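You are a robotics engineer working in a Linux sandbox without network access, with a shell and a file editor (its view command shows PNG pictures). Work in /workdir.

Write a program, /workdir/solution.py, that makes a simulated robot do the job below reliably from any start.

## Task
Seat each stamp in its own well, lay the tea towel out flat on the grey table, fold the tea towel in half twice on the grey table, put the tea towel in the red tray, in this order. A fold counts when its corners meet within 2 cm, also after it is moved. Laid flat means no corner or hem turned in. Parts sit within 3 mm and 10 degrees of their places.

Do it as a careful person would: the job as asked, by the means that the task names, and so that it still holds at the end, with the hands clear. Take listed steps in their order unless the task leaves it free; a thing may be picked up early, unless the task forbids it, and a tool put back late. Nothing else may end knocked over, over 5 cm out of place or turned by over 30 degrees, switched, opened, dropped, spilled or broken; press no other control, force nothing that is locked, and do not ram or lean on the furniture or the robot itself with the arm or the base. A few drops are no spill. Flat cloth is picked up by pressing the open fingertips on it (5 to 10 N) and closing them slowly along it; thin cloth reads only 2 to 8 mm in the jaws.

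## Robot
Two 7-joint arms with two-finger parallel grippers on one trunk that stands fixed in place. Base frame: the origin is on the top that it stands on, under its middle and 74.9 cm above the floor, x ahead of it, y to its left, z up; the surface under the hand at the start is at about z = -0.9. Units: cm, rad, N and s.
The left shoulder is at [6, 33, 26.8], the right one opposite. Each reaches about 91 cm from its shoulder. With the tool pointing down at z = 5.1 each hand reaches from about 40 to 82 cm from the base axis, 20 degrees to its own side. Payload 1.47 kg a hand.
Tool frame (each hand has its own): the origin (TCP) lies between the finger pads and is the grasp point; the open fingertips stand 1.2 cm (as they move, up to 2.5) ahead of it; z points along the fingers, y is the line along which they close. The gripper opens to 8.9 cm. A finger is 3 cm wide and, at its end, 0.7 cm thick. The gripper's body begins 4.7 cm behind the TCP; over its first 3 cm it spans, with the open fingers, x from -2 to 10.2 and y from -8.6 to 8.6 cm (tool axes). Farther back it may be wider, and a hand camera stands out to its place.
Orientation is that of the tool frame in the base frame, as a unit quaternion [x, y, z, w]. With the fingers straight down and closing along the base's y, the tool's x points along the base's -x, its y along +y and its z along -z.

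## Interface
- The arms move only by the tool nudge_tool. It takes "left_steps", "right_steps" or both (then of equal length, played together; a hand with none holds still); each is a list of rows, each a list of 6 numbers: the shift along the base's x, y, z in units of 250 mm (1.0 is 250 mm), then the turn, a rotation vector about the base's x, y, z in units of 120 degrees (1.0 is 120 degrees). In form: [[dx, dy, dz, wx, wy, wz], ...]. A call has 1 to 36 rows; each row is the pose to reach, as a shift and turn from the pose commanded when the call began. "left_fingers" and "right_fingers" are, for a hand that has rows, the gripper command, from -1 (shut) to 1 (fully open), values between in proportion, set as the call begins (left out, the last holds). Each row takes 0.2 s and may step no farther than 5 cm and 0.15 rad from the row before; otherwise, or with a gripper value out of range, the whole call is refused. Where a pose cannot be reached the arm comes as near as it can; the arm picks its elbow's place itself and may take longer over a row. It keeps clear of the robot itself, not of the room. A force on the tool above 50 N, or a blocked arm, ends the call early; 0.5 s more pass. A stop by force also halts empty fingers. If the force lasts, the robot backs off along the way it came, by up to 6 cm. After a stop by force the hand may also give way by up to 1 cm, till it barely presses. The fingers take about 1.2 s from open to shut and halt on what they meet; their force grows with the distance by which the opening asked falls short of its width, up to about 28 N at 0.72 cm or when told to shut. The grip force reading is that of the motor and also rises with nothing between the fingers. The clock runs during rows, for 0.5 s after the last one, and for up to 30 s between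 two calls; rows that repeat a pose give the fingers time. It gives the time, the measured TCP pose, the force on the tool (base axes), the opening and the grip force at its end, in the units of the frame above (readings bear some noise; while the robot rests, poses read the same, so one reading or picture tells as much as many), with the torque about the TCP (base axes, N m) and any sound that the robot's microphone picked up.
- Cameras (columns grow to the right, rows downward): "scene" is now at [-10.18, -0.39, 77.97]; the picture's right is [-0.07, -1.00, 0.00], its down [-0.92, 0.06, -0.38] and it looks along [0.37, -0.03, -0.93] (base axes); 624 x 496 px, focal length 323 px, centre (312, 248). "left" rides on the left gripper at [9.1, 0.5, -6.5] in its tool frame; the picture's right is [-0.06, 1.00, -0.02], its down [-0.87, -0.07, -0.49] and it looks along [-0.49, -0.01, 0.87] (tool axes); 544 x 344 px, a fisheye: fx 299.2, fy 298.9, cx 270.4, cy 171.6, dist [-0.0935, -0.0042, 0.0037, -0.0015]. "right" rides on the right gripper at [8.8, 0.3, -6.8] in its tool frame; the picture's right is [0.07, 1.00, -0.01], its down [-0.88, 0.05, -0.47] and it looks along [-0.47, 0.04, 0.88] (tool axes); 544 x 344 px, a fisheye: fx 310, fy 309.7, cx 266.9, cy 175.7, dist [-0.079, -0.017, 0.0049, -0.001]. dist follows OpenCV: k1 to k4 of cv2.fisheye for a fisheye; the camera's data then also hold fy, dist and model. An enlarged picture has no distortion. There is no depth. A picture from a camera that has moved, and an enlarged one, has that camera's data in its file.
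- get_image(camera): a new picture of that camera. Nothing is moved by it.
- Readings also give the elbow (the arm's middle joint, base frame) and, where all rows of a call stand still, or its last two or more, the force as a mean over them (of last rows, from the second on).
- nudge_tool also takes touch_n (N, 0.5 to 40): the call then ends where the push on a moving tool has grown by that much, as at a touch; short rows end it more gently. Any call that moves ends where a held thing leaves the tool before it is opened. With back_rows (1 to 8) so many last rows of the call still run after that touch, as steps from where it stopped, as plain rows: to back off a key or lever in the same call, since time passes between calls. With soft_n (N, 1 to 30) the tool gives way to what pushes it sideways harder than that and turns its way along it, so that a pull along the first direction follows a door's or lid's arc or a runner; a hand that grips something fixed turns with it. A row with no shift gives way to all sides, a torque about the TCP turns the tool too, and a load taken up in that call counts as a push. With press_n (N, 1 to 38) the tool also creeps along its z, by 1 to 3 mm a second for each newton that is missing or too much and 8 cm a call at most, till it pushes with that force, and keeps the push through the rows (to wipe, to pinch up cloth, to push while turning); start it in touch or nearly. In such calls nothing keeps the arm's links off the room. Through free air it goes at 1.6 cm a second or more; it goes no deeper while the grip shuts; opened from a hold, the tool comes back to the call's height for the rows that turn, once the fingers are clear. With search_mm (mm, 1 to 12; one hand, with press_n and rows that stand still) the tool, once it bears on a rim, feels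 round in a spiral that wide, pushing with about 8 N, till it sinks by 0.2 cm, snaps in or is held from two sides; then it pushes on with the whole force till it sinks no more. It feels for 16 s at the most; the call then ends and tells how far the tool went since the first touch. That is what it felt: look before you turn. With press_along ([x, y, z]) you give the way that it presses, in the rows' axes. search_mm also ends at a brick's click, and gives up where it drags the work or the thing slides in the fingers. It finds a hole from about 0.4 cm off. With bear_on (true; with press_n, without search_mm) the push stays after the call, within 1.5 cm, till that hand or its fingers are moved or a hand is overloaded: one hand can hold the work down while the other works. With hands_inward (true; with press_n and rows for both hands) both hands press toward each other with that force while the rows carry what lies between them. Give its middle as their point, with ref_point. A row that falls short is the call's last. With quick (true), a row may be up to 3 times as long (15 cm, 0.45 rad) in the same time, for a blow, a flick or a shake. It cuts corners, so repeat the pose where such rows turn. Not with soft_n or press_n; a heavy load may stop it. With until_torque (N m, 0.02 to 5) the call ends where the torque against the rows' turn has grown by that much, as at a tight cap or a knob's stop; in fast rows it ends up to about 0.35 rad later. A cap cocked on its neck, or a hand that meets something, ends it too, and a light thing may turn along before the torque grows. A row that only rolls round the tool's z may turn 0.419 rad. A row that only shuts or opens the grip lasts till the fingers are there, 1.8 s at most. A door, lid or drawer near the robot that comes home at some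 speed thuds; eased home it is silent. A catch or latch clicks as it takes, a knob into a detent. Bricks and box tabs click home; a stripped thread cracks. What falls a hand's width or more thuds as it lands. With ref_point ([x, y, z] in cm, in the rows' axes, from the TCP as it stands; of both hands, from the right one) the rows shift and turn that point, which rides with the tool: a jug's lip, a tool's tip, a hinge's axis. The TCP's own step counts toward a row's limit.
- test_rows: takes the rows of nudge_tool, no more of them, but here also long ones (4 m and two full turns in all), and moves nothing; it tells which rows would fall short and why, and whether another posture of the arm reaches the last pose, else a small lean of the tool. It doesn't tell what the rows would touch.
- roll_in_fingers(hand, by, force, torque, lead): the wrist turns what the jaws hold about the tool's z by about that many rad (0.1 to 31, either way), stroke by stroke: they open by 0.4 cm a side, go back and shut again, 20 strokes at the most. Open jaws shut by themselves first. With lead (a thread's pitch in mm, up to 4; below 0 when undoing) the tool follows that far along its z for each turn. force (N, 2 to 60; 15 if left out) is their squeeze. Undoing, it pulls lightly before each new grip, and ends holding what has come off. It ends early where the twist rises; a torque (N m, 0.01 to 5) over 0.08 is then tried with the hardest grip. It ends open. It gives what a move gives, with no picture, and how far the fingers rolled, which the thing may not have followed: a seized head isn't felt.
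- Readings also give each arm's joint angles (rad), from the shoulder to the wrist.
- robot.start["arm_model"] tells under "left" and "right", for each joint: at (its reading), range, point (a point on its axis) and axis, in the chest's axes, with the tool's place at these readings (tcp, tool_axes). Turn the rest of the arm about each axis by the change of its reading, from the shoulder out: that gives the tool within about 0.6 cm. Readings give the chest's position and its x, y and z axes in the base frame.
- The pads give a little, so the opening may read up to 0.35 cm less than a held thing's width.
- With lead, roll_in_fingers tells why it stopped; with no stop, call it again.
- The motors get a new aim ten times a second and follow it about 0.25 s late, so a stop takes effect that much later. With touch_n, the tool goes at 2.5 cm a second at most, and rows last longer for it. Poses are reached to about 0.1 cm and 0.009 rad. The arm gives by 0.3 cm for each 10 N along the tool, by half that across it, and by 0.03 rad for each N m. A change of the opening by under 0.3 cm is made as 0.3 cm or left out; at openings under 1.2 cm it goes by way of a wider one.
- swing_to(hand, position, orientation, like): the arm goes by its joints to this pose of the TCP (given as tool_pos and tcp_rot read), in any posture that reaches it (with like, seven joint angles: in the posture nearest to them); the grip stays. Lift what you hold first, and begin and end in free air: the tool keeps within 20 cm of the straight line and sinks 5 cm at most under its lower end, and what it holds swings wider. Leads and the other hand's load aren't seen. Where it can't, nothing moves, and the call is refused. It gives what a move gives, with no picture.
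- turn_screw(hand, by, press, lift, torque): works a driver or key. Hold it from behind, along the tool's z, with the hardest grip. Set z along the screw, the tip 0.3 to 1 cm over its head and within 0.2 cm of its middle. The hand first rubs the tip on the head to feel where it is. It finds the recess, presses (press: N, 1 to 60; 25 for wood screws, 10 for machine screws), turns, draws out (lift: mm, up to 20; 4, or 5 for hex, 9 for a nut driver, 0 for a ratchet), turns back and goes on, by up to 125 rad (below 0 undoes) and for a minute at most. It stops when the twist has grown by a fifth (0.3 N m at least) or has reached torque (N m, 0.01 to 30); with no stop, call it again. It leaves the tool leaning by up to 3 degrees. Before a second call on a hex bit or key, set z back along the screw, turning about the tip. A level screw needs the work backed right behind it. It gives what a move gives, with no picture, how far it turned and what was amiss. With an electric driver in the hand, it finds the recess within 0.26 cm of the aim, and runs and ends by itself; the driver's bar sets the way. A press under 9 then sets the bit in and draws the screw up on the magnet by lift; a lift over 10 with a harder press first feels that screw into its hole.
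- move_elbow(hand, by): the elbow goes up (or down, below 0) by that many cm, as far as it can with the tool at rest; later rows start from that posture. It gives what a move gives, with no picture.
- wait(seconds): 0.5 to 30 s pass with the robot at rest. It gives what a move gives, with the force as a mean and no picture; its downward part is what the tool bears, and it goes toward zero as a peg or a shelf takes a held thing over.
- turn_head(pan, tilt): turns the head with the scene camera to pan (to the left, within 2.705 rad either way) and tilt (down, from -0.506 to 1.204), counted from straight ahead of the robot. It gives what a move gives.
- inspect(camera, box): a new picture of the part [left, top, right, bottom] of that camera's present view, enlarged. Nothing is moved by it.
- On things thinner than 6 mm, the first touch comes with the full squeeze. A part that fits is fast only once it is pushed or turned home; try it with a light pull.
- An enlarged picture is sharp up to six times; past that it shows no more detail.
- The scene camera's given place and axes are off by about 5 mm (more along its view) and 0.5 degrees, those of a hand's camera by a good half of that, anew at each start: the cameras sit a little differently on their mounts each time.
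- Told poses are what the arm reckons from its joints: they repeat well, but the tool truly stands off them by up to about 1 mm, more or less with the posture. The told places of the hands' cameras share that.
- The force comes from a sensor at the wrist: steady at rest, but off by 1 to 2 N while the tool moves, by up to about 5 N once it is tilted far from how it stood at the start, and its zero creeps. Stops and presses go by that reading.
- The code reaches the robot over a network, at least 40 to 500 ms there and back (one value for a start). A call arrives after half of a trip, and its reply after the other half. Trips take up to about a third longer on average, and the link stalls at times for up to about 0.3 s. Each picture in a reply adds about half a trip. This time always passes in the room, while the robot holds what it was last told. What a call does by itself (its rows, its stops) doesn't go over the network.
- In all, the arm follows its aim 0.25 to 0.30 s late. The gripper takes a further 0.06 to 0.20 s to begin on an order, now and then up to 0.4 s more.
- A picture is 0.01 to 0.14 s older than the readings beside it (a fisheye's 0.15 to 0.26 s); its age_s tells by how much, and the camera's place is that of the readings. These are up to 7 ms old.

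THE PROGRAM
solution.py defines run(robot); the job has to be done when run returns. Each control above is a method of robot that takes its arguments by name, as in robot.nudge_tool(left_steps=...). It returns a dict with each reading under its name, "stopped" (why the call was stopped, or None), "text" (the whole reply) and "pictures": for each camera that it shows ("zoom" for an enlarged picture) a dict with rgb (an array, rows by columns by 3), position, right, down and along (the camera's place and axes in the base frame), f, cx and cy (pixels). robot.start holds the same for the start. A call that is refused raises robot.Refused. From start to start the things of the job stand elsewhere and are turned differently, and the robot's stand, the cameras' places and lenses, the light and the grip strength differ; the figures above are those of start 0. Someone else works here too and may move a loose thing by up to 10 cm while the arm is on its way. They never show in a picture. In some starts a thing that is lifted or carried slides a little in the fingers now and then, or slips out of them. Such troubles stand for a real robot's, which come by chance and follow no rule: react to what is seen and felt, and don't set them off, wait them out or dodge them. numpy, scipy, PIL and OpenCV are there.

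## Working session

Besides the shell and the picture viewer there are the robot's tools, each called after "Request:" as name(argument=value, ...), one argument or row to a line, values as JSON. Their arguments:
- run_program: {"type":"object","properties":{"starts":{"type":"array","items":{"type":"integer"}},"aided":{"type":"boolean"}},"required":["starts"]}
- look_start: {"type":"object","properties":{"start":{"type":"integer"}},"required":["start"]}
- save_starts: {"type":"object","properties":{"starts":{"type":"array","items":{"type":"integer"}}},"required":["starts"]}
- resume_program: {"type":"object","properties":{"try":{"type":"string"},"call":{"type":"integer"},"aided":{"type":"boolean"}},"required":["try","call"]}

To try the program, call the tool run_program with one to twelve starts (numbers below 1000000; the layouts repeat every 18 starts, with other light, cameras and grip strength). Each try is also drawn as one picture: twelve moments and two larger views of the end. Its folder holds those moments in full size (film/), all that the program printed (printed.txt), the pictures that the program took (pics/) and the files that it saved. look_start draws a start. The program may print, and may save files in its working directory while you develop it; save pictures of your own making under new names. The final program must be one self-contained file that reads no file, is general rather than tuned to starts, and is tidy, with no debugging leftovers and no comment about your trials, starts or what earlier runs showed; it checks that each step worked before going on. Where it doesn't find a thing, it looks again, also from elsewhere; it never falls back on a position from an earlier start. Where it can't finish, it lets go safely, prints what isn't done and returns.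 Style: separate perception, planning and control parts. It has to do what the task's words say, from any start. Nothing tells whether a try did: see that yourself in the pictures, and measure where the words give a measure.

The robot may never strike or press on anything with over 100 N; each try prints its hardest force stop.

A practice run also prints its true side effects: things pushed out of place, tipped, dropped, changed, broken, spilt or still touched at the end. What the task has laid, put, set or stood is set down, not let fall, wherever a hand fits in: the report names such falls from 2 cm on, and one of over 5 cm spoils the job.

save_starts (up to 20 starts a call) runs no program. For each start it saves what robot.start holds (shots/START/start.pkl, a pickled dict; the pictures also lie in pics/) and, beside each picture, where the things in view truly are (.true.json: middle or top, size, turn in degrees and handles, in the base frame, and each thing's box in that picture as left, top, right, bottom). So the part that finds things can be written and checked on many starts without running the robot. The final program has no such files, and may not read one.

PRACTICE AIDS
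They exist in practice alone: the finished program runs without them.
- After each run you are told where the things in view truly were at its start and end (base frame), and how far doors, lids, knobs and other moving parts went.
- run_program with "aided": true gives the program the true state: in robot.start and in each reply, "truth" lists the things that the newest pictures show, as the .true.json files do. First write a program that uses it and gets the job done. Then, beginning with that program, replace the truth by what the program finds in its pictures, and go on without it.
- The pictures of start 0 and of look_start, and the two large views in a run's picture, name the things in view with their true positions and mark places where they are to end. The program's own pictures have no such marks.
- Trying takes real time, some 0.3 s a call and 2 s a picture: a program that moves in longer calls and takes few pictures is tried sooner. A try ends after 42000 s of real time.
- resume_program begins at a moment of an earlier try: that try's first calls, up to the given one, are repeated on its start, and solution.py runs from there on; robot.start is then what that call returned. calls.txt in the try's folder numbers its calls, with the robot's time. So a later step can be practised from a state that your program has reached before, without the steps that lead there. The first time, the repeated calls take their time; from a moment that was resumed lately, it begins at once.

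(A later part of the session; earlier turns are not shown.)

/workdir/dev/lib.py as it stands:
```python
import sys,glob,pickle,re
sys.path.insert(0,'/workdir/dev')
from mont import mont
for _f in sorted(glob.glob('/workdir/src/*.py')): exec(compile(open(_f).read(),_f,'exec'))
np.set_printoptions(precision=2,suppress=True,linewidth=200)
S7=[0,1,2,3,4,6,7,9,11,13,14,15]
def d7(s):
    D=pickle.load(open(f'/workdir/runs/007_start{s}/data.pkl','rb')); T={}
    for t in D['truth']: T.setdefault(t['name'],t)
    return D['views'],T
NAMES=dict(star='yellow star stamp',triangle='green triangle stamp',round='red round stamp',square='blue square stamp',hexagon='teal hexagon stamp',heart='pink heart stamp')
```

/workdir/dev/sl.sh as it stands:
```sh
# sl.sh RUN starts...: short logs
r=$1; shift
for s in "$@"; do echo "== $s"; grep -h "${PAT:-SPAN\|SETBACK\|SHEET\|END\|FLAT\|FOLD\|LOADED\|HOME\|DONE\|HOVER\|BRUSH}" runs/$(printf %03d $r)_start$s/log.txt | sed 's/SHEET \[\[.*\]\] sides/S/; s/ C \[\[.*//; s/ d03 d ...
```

```bash
cd /workdir; PAT='SPAN\|SETBACK\|SHEET\|LOOK\|FLAT\|FOLD' sh dev/sl.sh 38 25 27 | head -90
```

```text
== 25
[57] LOOK 276 [([18.3, -6.4], 0.9, 'l')]
[71] LOOK 402 [([26.1, 1.2], 0.9, 'r')]
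[74] SETBACK the towel is not in sight ['run', '_take_long_hem', '_take', 'outline']
[93] LOOK 344 [([26.0, 1.3], 0.8, 'r'), ([39.1, 22.4], 0.7, 'r'), ([27.4, 21.6], 0.6, 'l')]
[109] LOOK 526 [([26.7, -9.3], 0.8, 'l'), ([24.5, 4.8], 0.9, 'r')]
[122] SPAN 46.9
[132] LOOK 715 [([34.4, -11.3], 0.9, 'r'), ([35.2, 8.2], 0.8, 'l')]
[145] SPAN 33.9
[156] S [30.6 38.9 27.5 43.8] skew -0.7 gaps [1.8 1.4 0.9 1.0] dent 1.7
[176] S [30.5 43.5 28.1 42.2] skew -0.2 gaps [1.2 1.2 0.6 0.3] dent 1.4
[188] S [27.4 43.2 33.1 42.7] skew 3.7 gaps [1.2 0.0 0.4 0.3] dent 2.7
[200] S [28.1 43.0 32.7 42.6] skew 3.4 gaps [1.0 0. 0.4 0.3] dent 2.7
[212] S [29.8 43.4 27.1 42.3] skew -5.4 gaps [0.0 1.3 0.0 0.2 ] dent 1.7
[224] S [28.0 44.2 32.0 43.3] skew 4.7 gaps [0.6 0.3 2.0 0.1] dent 2.7
[236] S [30.4 43.4 26.8 41.2] skew -5.6 gaps [0.1 0.5 0.1 0.4] dent 1.3
[236] SETBACK a corner or a hem is turned in ['_sr2', 'run', '_smooth']
[263] LOOK 1229 [([50.3, -20.8], 0.8, 'l'), ([50.3, 20.7], 0.8, 'r'), ([18.5, 22.6], 0.8, 'l')]
[280] LOOK 533 [([28.2, -8.3], 0.7, 'l'), ([22.6, 4.5], 0.8, 'r')]
[290] SETBACK stopped in row 2 (left hand): the held thing left the tool ['shut_and_lift', 'shift', '_move', 'move']
[303] SPAN 47.0
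[313] LOOK 750 [([35.9, -10.5], 0.8, 'r'), ([55.9, 23.8], 0.5, 'r'), ([34.9, 5.6], 0.8, 'l')]
[326] SPAN 34.8
[337] S [31.5 41.7 30.8 42.8] skew -0.9 gaps [0.9 0.2 0.6 0.4] dent 0.8
[349] S [31.4 43.4 30.7 42.2] skew -0.5 gaps [0.8 0.1 0.4 0.2] dent 0.6
[360] S [31.2 43.4 30.8 42.3] skew -0.5 gaps [0.6 0.1 0.4 0.2] dent 0.5
[361] FLAT [31.0, 30.7, 42.6, 43.0] all 53.2 0.9
[372] S [31.5 42.6 31.3 42.2] skew -0.6 gaps [0.3 0.2 0.2 0.2] dent 0.3
[422] S [15.3 42.9 15.1 43.4] skew 0.0 gaps [0.5 0.0 0.2 0.4] dent 0.4
[433] S [15.3 42.9 15.1 43.4] skew 0.2 gaps [0.5 0.0 0.3 0.3] dent 0.4
[434] FOLD1 [4.6, 5.8, 42.2, 43.3] all 43.5 0.5
[446] S [42.7 15.1 43.6 15.4] skew 0.3 gaps [0.0 0.0 0.6 0.5] dent 0.5
[495] S [20.9 15.0 21.5 15.9] skew -0.3 gaps [0.2 0.1 0.2 0.5] dent 1.5
[504] S [21.4 15.1 21.2 15.8 ] skew -0.6 gaps [0.2 0.3 0.1 0.6 ] dent 0.6
[505] FOLD2 [5.1, 5.5, 0.7, 0.7] all 5.5 0.2
[536] S [20.6 15.9 21.8 14.5] skew -1.6 gaps [0.8 0.4 0.3 0.7] dent 0.5
[546] S [21.5 16.0 20.9 14.5 ] skew -0.1 gaps [1.0 0.4 0.3 0.2 ] dent 0.6
[556] S [21.6 15.7 21.1 14.6] skew 0.1 gaps [0.3 0.4 0.3 0.1] dent 0.2
[566] S [21.3 15.7 21.2 14.7] skew 0.0 gaps [0.2 0.4 0.2 0.1] dent 0.2
== 27
[59] LOOK 297 [([34.8, -4.5], 0.5, 'l'), ([48.7, 0.6], 0.5, 'l'), ([31.1, 12.2], 0.6, 'r'), ([28.1, 0.1], 0.9, 'l')]
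[72] LOOK 348 [([34.2, 5.3], 0.8, 'r')]
[85] SPAN 43.9
[94] LOOK 617 [([34.0, 0.0], 0.9, 'r')]
[107] SPAN 34.8
[118] S [31.2 41.5 30.6 42.0] skew -2.5 gaps [0.8 0.0 1.3 2.1] dent 0.4
[130] S [31.1 43.8 30.6 41.2] skew -2.0 gaps [0.7 0.0 1.1 1.6] dent 0.4
[142] S [37.3 49.6 22.2 45.4] skew -8.2 gaps [0.6 6.3 0.0 1.1] dent 11.8
[142] SETBACK the towel did not open ['_sr2', 'run', '_smooth']
[157] LOOK 1353 [([23.7, -17.0], 0.8, 'r'), ([55.3, -19.1], 0.8, 'l'), ([54.8, 24.2], 0.9, 'r'), ([24.0, 24.7], 0.8, 'l')]
[169] SETBACK stopped in row 2 (right hand): the held thing left the tool ['shut_and_lift', 'shift', '_move', 'move']
[189] SETBACK the towel cannot be pinched ['run', '_take_long_hem', '_take']
[191] SETBACK the hands would meet ['park', '_move', 'move', '_mind_hands']
[204] LOOK 1342 [([29.3, -15.3], 0.8, 'r'), ([58.1, -12.6], 0.9, 'l'), ([52.7, 31.0], 0.9, 'r'), ([22.0, 25.9], 0.7, 'l')]
[225] SETBACK stopped in row 1 (right hand): the held thing left the tool ['shut_and_lift', 'shift', '_move', 'move']
[235] SETBACK the towel cannot be pinched ['run', '_take_long_hem', '_take']
[237] SETBACK the hands would meet ['park', '_move', 'move', '_mind_hands']
[263] LOOK 1227 [([34.7, -12.4], 0.9, 'r'), ([58.1, -5.8], 0.8, 'l'), ([22.4, 28.4], 0.8, 'l')]
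[279] LOOK 360 [([27.7, 0.5], 0.9, 'r'), ([34.3, -1.1], 0.6, 'l')]
[292] SPAN 46.9
[302] LOOK 662 [([35.1, 0.5], 0.8, 'r')]
[315] SPAN 36.0
[326] S [29.4 40.4 30.3 43.5] skew 0.2 gaps [1.1 0.8 1.6 0.1] dent 0.7
[346] S [30.8 42.8 29.8 42.9] skew -0.7 gaps [0.6 0.7 0.7 0.4] dent 0.4
[358] S [30.2 42.9 30.8 43.0] skew -0.3 gaps [0.5 0.7 0.4 0.1] dent 0.4
[359] FLAT [30.1, 30.5, 42.7, 42.2] all 52.8 0.9
[370] S [31. 42.2 30.8 42.9] skew -0.1 gaps [0.6 0.1 0.4 0.1] dent 0.3
[420] S [15.5 43.1 15.6 44.0] skew 0.0 gaps [0.8 0.0 0.1 0.8] dent 0.6
[431] S [15.4 43.1 15.8 43.9] skew -0.2 gaps [0.6 0.0 0.1 0.9 ] dent 0.5
[432] FOLD1 [2.6, 1.5, 42.3, 42.0] all 43.3 0.5
[445] S [42.7 15.6 43.7 15.5] skew 0.4 gaps [0.0 0.2 0.8 0.6] dent 0.5
[495] S [21.3 16.1 21.8 15.8] skew -0.8 gaps [0.4 0.2 0.4 0.5] dent 0.3
[504] S [21.6 16.2 21.5 15.8] skew -0.1 gaps [0.4 0.2 0.5 0.3] dent 0.1
[505] FOLD2 [2.1, 1.7, 0.7, 2.7] all 2.7 0.2
[536] S [21.6 17.1 21.5 15.8] skew -1.4 gaps [0.3 1.4 0.4 0.2] dent 1.1
```

```bash
cd /workdir && cat dev/dbg.py dev/vw.py dev/ov.py dev/mk.py; sed -n 1,140p src/b_see.py
```

```text
# ---- dev wrappers
import builtins, pickle, traceback, time as _time
_log = open("log.txt", "a")
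np.set_printoptions(precision=2, suppress=True, linewidth=200)
_S = dict(n=0, truth={}, t=0, views=[], tag="")
def log(*a): builtins.print(f"[{_S['n']} t={_S['t']:.0f}]", *a, file=_log, flush=True)
def _keep(r):
    for t in r.get("truth") or []: _S["truth"][(t["name"], "top" in t)] = t
def thing(name, top=None):
    T = _S["truth"]
    return T.get((name, bool(top))) or T.get((name, not top))
_call0 = Arms.call
def _call(self, name, **k):
    if _S["n"] == 0: _keep(self.robot.start)
    before = {a: b for a, b in self.readings.items() if a.startswith(("left", "right"))}
    r = _call0(self, name, **k)
    if "left_tool_pos" in r:
        with open("moves.pkl", "ab") as f: pickle.dump(dict(n=_S["n"] + 1, name=name, args=k, before=before, after={a: b for a, b in r.items() if a.startswith(("left", "right", "t", "stopped")) and a != "truth"}), f)
    _S["n"] += 1; _keep(r); _S["t"] = r.get("t", _S["t"])
    if r.get("stopped") and "touch_n" not in k: log("  STOP", r["stopped"])
    if name == "inspect":
        p = dict(r["pictures"]["zoom"]); p["rgb"] = cv2.imencode(".png", np.asarray(p["rgb"]))[1]
        st = [f.name for f in traceback.extract_stack()[-7:-2]]
        p.update(n=_S["n"], cam=k["camera"], truth={a[0]: b for a, b in _S["truth"].items()}, stack=st, tag=_S["tag"],
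                 readings={a: b for a, b in self.readings.items() if a.startswith(("left", "right"))})
        with open("views.pkl", "ab") as f: pickle.dump(p, f)
    return r
Arms.call = _call
_move0 = Arms.move
def _move(self, routes, *a, **k):
    s = _move0(self, routes, *a, **k)
    if not s and "press_n" not in k:
        for h, r in routes.items():
            g = r if isinstance(r, Pose) else r[-1]
            if norm(self.position(h) - g.position) > 0.6 or (g.yaw is not None and abs(wrap(self.yaw(h) - g.yaw)) > 0.1):
                log("  SHORT", h, np.array(g.position), g.yaw, "at", self.position(h), round(self.yaw(h), 2), traceback.extract_stack()[-2].name, traceback.extract_stack()[-3].name)
    return s
Arms.move = _move
def towel_log(tag):
    t = thing("tea towel")
    if t: log(tag, "TRUE", t["own_corners"], t["lies_open"], t["top_z"])
_init0 = Arms.__init__
def _init(self, robot):
    if "arm_model" not in robot.start:
        r = dict(robot.wait(seconds=0.5)); r["arm_model"] = {'left': {'at': [0.65747, 0.05568, 0.19268, 1.67936, -0.0096, 1.40621, -2.29179], 'range': [[-3.05433, 3.05433], [-2.02458, 2.05949], [-3.05433, 3.05433], [-0.05236, 3.15905], [-3.05433, 3.05433], [-1.65806, 3.10669], [-3.05433, 3.05433]], 'point': [[6.0, 33.0, 0.0], [6.0, 33.0, 0.0], [7.29, 32.0, 29.26], [10.75, 28.06, 28.97], [33.91, 1.74, 31.05], [33.91, 1.74, 31.05], [38.91, -3.99, 21.36]], 'axis': [[0.0, 0.0, -1.0], [0.6111, 0.7916, 0.0], [-0.0441, 0.0341, -0.9984], [0.7511, 0.6601, -0.0107], [-0.65, 0.7423, 0.1626], [0.7522, 0.6589, -0.0012], [0.0001, 0.0017, 1.0]], 'slides': [False, False, False, False, False, False, False], 'tcp': [38.91, -4.01, 6.38], 'tool_axes': [[-1.0, 0.0016, 0.0001], [0.0016, 1.0, -0.0017], [-0.0001, -0.0017, -1.0]]}, 'right': {'at': [-1.01508, -0.46391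, 0.53756, 2.215, 0.23824, 1.33954, 2.56092], 'range': [[-3.05433, 3.05433], [-2.02458, 2.05949], [-3.05433, 3.05433], [-0.05236, 3.15905], [-3.05433, 3.05433], [-1.65806, 3.10669], [-3.05433, 3.05433]], 'point': [[6.0, -33.0, 0.0], [6.0, -33.0, 0.0], [-0.92, -21.86, 26.21], [3.49, -23.87, 28.22], [33.81, -41.58, 27.69], [33.81, -41.58, 27.69], [40.16, -45.75, 17.99]], 'axis': [[0.0, 0.0, 1.0], [0.8495, 0.5276, 0.0], [-0.2361, 0.3802, 0.8943], [0.4881, 0.8422, -0.2291], [0.8137, -0.5341, -0.2296], [0.5488, 0.8359, 0.0005], [-0.0001, 0.0007, -1.0]], 'slides': [False, False, False, False, False, False, False], 'tcp': [40.16, -45.74, 3.01], 'tool_axes': [[-1.0, 0.0002, 0.0001], [0.0002, 1.0, 0.0007], [-0.0001, 0.0007, -1.0]]}}
        robot.start.update(r)
    _init0(self, robot)
Arms.__init__ = _init

NAMES=dict(star='yellow star stamp',triangle='green triangle stamp',round='red round stamp',square='blue square stamp',hexagon='teal hexagon stamp',heart='pink heart stamp')
def _sb(self, *a):
    Exception.__init__(self, *a); log("SETBACK", *a, [f.name for f in traceback.extract_stack()[-4:-1]])
Setback.__init__ = _sb
"""vw.py RUN starts(comma|all) regex(on 'n cam tag stack') cols width [pick e.g. -1 or 0:3]"""
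import sys,glob,re,pickle,cv2,numpy as np
sys.path.insert(0,'dev')
from mont import mont
def load(d):
    out=[]
    try:
        with open(d+'/views.pkl','rb') as f:
            while True:
                try: out.append(pickle.load(f))
                except EOFError: break
    except FileNotFoundError: pass
    return out
def dec(p):
    p=dict(p);p['rgb']=cv2.imdecode(p['rgb'],1);return p
def dirs(run,starts='all'):
    ds=sorted(glob.glob(f'runs/{int(run):03d}_*'),key=lambda d:int(re.findall(r'start(\d+)',d)[0]))
    return ds if starts=='all' else [d for s in starts.split(',') for d in ds if re.findall(r'start(\d+)',d)[0]==s]
def key(p): return f"{p['n']} {p['cam']} {p['tag']} {' '.join(p['stack'])}"
if __name__=='__main__':
    ims=[]
    for d in dirs(sys.argv[1],sys.argv[2]):
        V=[p for p in load(d) if re.search(sys.argv[3],key(p))]
        if len(sys.argv)>6:
            s=sys.argv[6]; V=V[slice(*[int(x) if x else None for x in s.split(':')])] if ':' in s else V[int(s):][:1]
        for p in V:
            im=dec(p)['rgb'][...,::-1];w=int(sys.argv[5]);im=cv2.resize(im,(w,im.shape[0]*w//im.shape[1]),interpolation=cv2.INTER_AREA)
            cv2.putText(im,f"s{d.split('start')[1]} {p['n']} {p['cam'][0]} {p['tag']}",(3,12),0,0.42,(255,0,255),1);ims.append(im)
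    print(len(ims));mont(ims,'out/m.png',int(sys.argv[4]))
"""ov.py RUN starts regex cols width [pick]: like vw.py, with the true corners drawn"""
import sys; sys.path.insert(0,'dev')
from lib import *
import vw
ims=[]
for d in vw.dirs(sys.argv[1],sys.argv[2]):
    V=[p for p in vw.load(d) if re.search(sys.argv[3],vw.key(p))]
    if len(sys.argv)>6:
        s=sys.argv[6]; V=V[slice(*[int(x) if x else None for x in s.split(':')])] if ':' in s else [V[int(i)] for i in s.split(',') if -len(V)<=int(i)<len(V)]
    for p in V:
        v=View(vw.dec(p)); im=v.rgb[...,::-1]; w=int(sys.argv[5]); k=w/im.shape[1]
        im=cv2.resize(im,(w,int(im.shape[0]*k)),interpolation=cv2.INTER_AREA)
        t=p['truth'].get('tea towel')
        if t:
            for i,q in enumerate(v.project(np.array(t['own_corners']))*k):
                if np.abs(q).max()<3000:
                    q=tuple(int(a) for a in q); cv2.circle(im,q,2,(0,0,0),-1); cv2.putText(im,str(i),(q[0]+3,q[1]-3),0,0.45,(0,0,0),1)
        cv2.putText(im,f"s{d.split('start')[1]} {p['n']} {p['cam'][0]} {p['tag']}",(3,12),0,0.42,(255,0,255),1);ims.append(im)
print(len(ims));mont(ims,'out/m.png',int(sys.argv[4]))
"""mk.py RUN s:n,s:n [cols]: measure plans with the mask's outline, and the yellow map"""
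import sys; sys.path.insert(0,'dev')
from lib import *
import vw
def measure_plan(d,p):
    t,bo,z,errors,greys=pickle.load(open(d+'/state.pkl','rb')); table,board=Box(*t),Box(*bo)
    lane=max(board.corners()[:,1].max()+TOWEL_LENGTH/2+3.5,0)
    c=(table.edge(1).x_at(lane),lane)+turned((-21,20*table.yaw),table.yaw)
    v=View(vw.dec(p)).corrected(errors.get(p['cam'],np.zeros(6)))
    plan=Plan(v,at(c,z+0.3),np.array([27,28]),0.1,greys[p['cam']],True)
    allowed=(table.depth(plan.xy)>0.2)&(board.depth(plan.xy)<0.5)&~plan.grown(tray_mask(plan),0.45)
    return plan,allowed
def draw(plan,mask):
    im=np.ascontiguousarray(plan.rgb.astype(np.uint8)[...,::-1])
    cv2.drawContours(im,cv2.findContours(mask.astype(np.uint8),cv2.RETR_EXTERNAL,cv2.CHAIN_APPROX_NONE)[0],-1,(0,160,0),1)
    return np.ascontiguousarray(im[::-1,::-1])
if __name__=='__main__':
    ims=[]
    for item in sys.argv[2].split(','):
        s,n=item.split(':'); d=vw.dirs(sys.argv[1],s)[0]
        p=[p for p in vw.load(d) if p['n']==int(n)][0]
        plan,allowed=measure_plan(d,p); mask=towel_mask(plan,allowed); sh=fit_sheet(plan.outline(mask))
        print(item,plan.grey,sh.sides,sh.gaps,round(sh.dent,2))
        im=draw(plan,mask); cv2.putText(im,item,(3,12),0,0.42,(255,0,255),1); ims.append(im)
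        if len(sys.argv)>4: ims.append(cv2.applyColorMap(np.uint8(np.clip(plan.yellow*1500+80,0,255))[::-1,::-1],cv2.COLORMAP_JET))
    mont(ims,'out/m.png',int(sys.argv[3]) if len(sys.argv)>3 else 3)
# ======================================================================================
# Perception: cameras
# ======================================================================================

class View:
    """A picture with its camera, a pinhole or a fisheye."""

    def __init__(self, picture):
        self.rgb = np.asarray(picture["rgb"])
        self.position = np.array(picture["position"], float)
        self.axes = np.array([picture["right"], picture["down"], picture["along"]], float)
        self.focal = np.array([picture["f"], picture.get("fy", picture["f"])], float)
        self.centre = np.array([picture["cx"], picture["cy"]], float)
        self.dist = picture["dist"] if picture.get("model") == "fisheye" else None

    def corrected(self, error):
        """The same picture from a camera shifted and turned by error, in its own axes."""
        view = copy(self)
        view.position = self.position + error[:3] @ self.axes
        view.axes = Rotation.from_rotvec(error[3:]).as_matrix() @ self.axes
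        return view

    def project(self, points):
        q = (np.asarray(points, float) - self.position) @ self.axes.T
        if self.dist is None:
            return q[..., :2] / np.maximum(q[..., 2:], 1e-3) * self.focal + self.centre
        angle = np.arctan2(norm(q[..., :2]), q[..., 2])
        bent = angle * (1 + sum(k * np.minimum(angle, 1.2) ** (2 * i + 2) for i, k in enumerate(self.dist)))
        return unit(q[..., :2]) * bent[..., None] * self.focal + self.centre

    def shows(self, points, margin=2):
        pixels = self.project(points)
        return ((pixels > margin) & (pixels < np.array(self.rgb.shape[1::-1]) - 1 - margin)).all(-1)

    def slide(self, points, z):
        """Where the lines of sight through the points meet the height z."""
        sight = np.asarray(points, float) - self.position
        return self.position + sight * (z - self.position[2]) / sight[..., 2:]


class Cameras:
    """Takes enlarged pictures of places given in the base frame."""

    def __init__(self, arms):
        self.arms = arms
        self.whole = {}
        self.errors = {}      # how each camera is off on its mount, once that is measured
        self.greys = {}       # the table's colour as each camera sees it
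        for name in ("scene",) + HANDS:
            view = self.whole[name] = View(arms.call("get_image", camera=name)["pictures"][name])
            if name in HANDS:
                view.position = (view.position - arms.position(name)) @ arms.axes(name)
                view.axes = view.axes @ arms.axes(name)

    def look(self, name, centre, reach):
        """A picture of all within reach (one figure, or one each for x and y) of centre."""
        self.arms.call("wait", seconds=0.5)       # pictures lag, so the arm must have settled
        points = centre + at(direction(np.linspace(0, 2 * np.pi, 17)) * reach, 0.0)
        if name in HANDS:
            points = (points - self.arms.position(name)) @ self.arms.axes(name)
        whole = self.whole[name]
        pixels, size = whole.project(points), np.array(whole.rgb.shape[1::-1])
        low = np.clip(pixels.min(0), 0, size - 40)
        high = np.clip(pixels.max(0), low + 40, size)
        box = [int(v) for v in (*low, *high)]
        view = View(self.arms.call("inspect", camera=name, box=box)["pictures"]["zoom"])
        return view.corrected(self.errors.get(name, np.zeros(6)))

    def plan(self, name, centre, reach, cell):
        """The same as a plan. Wide views renew the table's colour, close ones rely on it."""
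        plan = Plan(self.look(name, centre, reach), centre, reach, cell, self.greys.get(name), cell > 0.06)
        self.greys.setdefault(name, plan.grey)
        return plan


class Plan:
    """A picture laid onto a level plane: rows run along x, columns along y.

    yellow and red are colour ratios counted from the table's grey, so that shade and the
    camera's cast drop out.
    """

    def __init__(self, view, centre, reach, cell, grey=None, renew=True):
        self.view, self.cell, self.z = view, cell, centre[2]
        self.low, high = centre[:2] - reach, centre[:2] + reach
        ticks = [np.arange(self.low[i], high[i], cell) for i in (0, 1)]
        self.xy = np.stack(np.meshgrid(*ticks, indexing="ij"), -1)
        points = at(self.xy, self.z)
        pixels = view.project(points).astype(np.float32)
        smooth = cv2.GaussianBlur(view.rgb.astype(np.float32), (0, 0), 0.6)
        self.rgb = cv2.remap(smooth, pixels[..., 0], pixels[..., 1], cv2.INTER_LINEAR)
        self.light = self.rgb.max(-1)
        self.shown = view.shows(points)
        self.seen = self.shown & (self.light > 45)
        yellow, red = chroma(self.rgb)
        self.grey = self._commonest_grey(yellow, red, grey) if renew or grey is None else grey
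        self.yellow, self.red = yellow - self.grey[0], red - self.grey[1]

    def _commonest_grey(self, yellow, red, expected):
        pale = self.seen & (np.abs(yellow) < 0.4) & (np.abs(red) < 0.25) & (self.light < 250)
        if expected is not None:
            pale &= np.abs(yellow - expected[0]) < 0.022
        if pale.sum() < 200:
            return expected or (0.0, 0.0)
        counts, edges = np.histogram(yellow[pale], 160, (-0.4, 0.4))
        peak = edges[ndi.gaussian_filter1d(counts.astype(float), 1).argmax()] + 0.0025
        near = pale & (np.abs(yellow - peak) < 0.015)
        return np.median(yellow[near]), np.median(red[near])

    def sample(self, image, points):
        index = (np.asarray(points)[..., :2] - self.low) / self.cell
        values = ndi.map_coordinates(image.astype(np.float32), index.reshape(-1, 2).T, order=1)
        return values.reshape(index.shape[:-1])

    def grown(self, mask, by):
        """The mask widened by that many cm, or narrowed if below 0."""
        if by < 0:
            return ~self.grown(~mask, -by)
        away = cv2.distanceTransform((~mask).astype(np.uint8), cv2.DIST_L2, 5)
        return away <= max(1.0, by / self.cell)

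    def opened(self, mask, by):
        return self.grown(self.grown(mask, -by), by)

    def closed(self, mask, by):
        return self.grown(self.grown(mask, by), -by)

    def area(self, mask):
        return mask.sum() * self.cell ** 2

    def outline(self, mask, spacing=0.1):
        """The anticlockwise outline of the mask's largest part."""
        contours = cv2.findContours(mask.astype(np.uint8), cv2.RETR_EXTERNAL, cv2.CHAIN_APPROX_NONE)[0]
        line = max(contours, key=cv2.contourArea)[:, 0, ::-1] * self.cell + self.low
        line = ndi.gaussian_filter1d(line, 1.0, axis=0, mode="wrap")
        return resampled(line if cross(line, np.roll(line, -1, 0)).sum() > 0 else line[::-1], spacing)

    def parts(self, mask, least, most=np.inf):
        """The mask's connected parts whose area lies between these bounds."""
        labels = ndi.label(mask)[0]
```

```bash
cd /workdir && python3 dev/mk.py 38 27:130,27:142,25:176,25:188,25:212,25:224 3 && cp out/m.png out/m1.png && python3 dev/ov.py 38 25,27 'look|_take' 5 300 0:10
```

```text
27:130 (np.float32(-0.010851383), np.float32(0.058868885)) [31.12 43.85 30.61 41.3 ] [0.8  0.09 1.17 1.66] 0.44
27:142 (np.float32(-0.010892868), np.float32(0.058971882)) [37.55 49.61 22.19 45.48] [0.66 6.52 0.02 1.07] 11.87
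25:176 (np.float32(0.14637041), np.float32(0.0368371)) [30.54 43.5  28.29 42.27] [1.24 1.26 0.68 0.41] 1.31
25:188 (np.float32(0.14632797), np.float32(0.03692484)) [27.44 43.33 33.1  42.72] [1.13 0.07 0.52 0.42] 2.68
25:212 (np.float32(0.14652109), np.float32(0.036880493)) [30.01 43.51 26.9  42.35] [0.09 1.38 0.09 0.21] 1.68
25:224 (np.float32(0.14631891), np.float32(0.036759853)) [24.3  46.36 37.2  43.36] [0.57 0.06 0.74 0.21] 5.62
20
```

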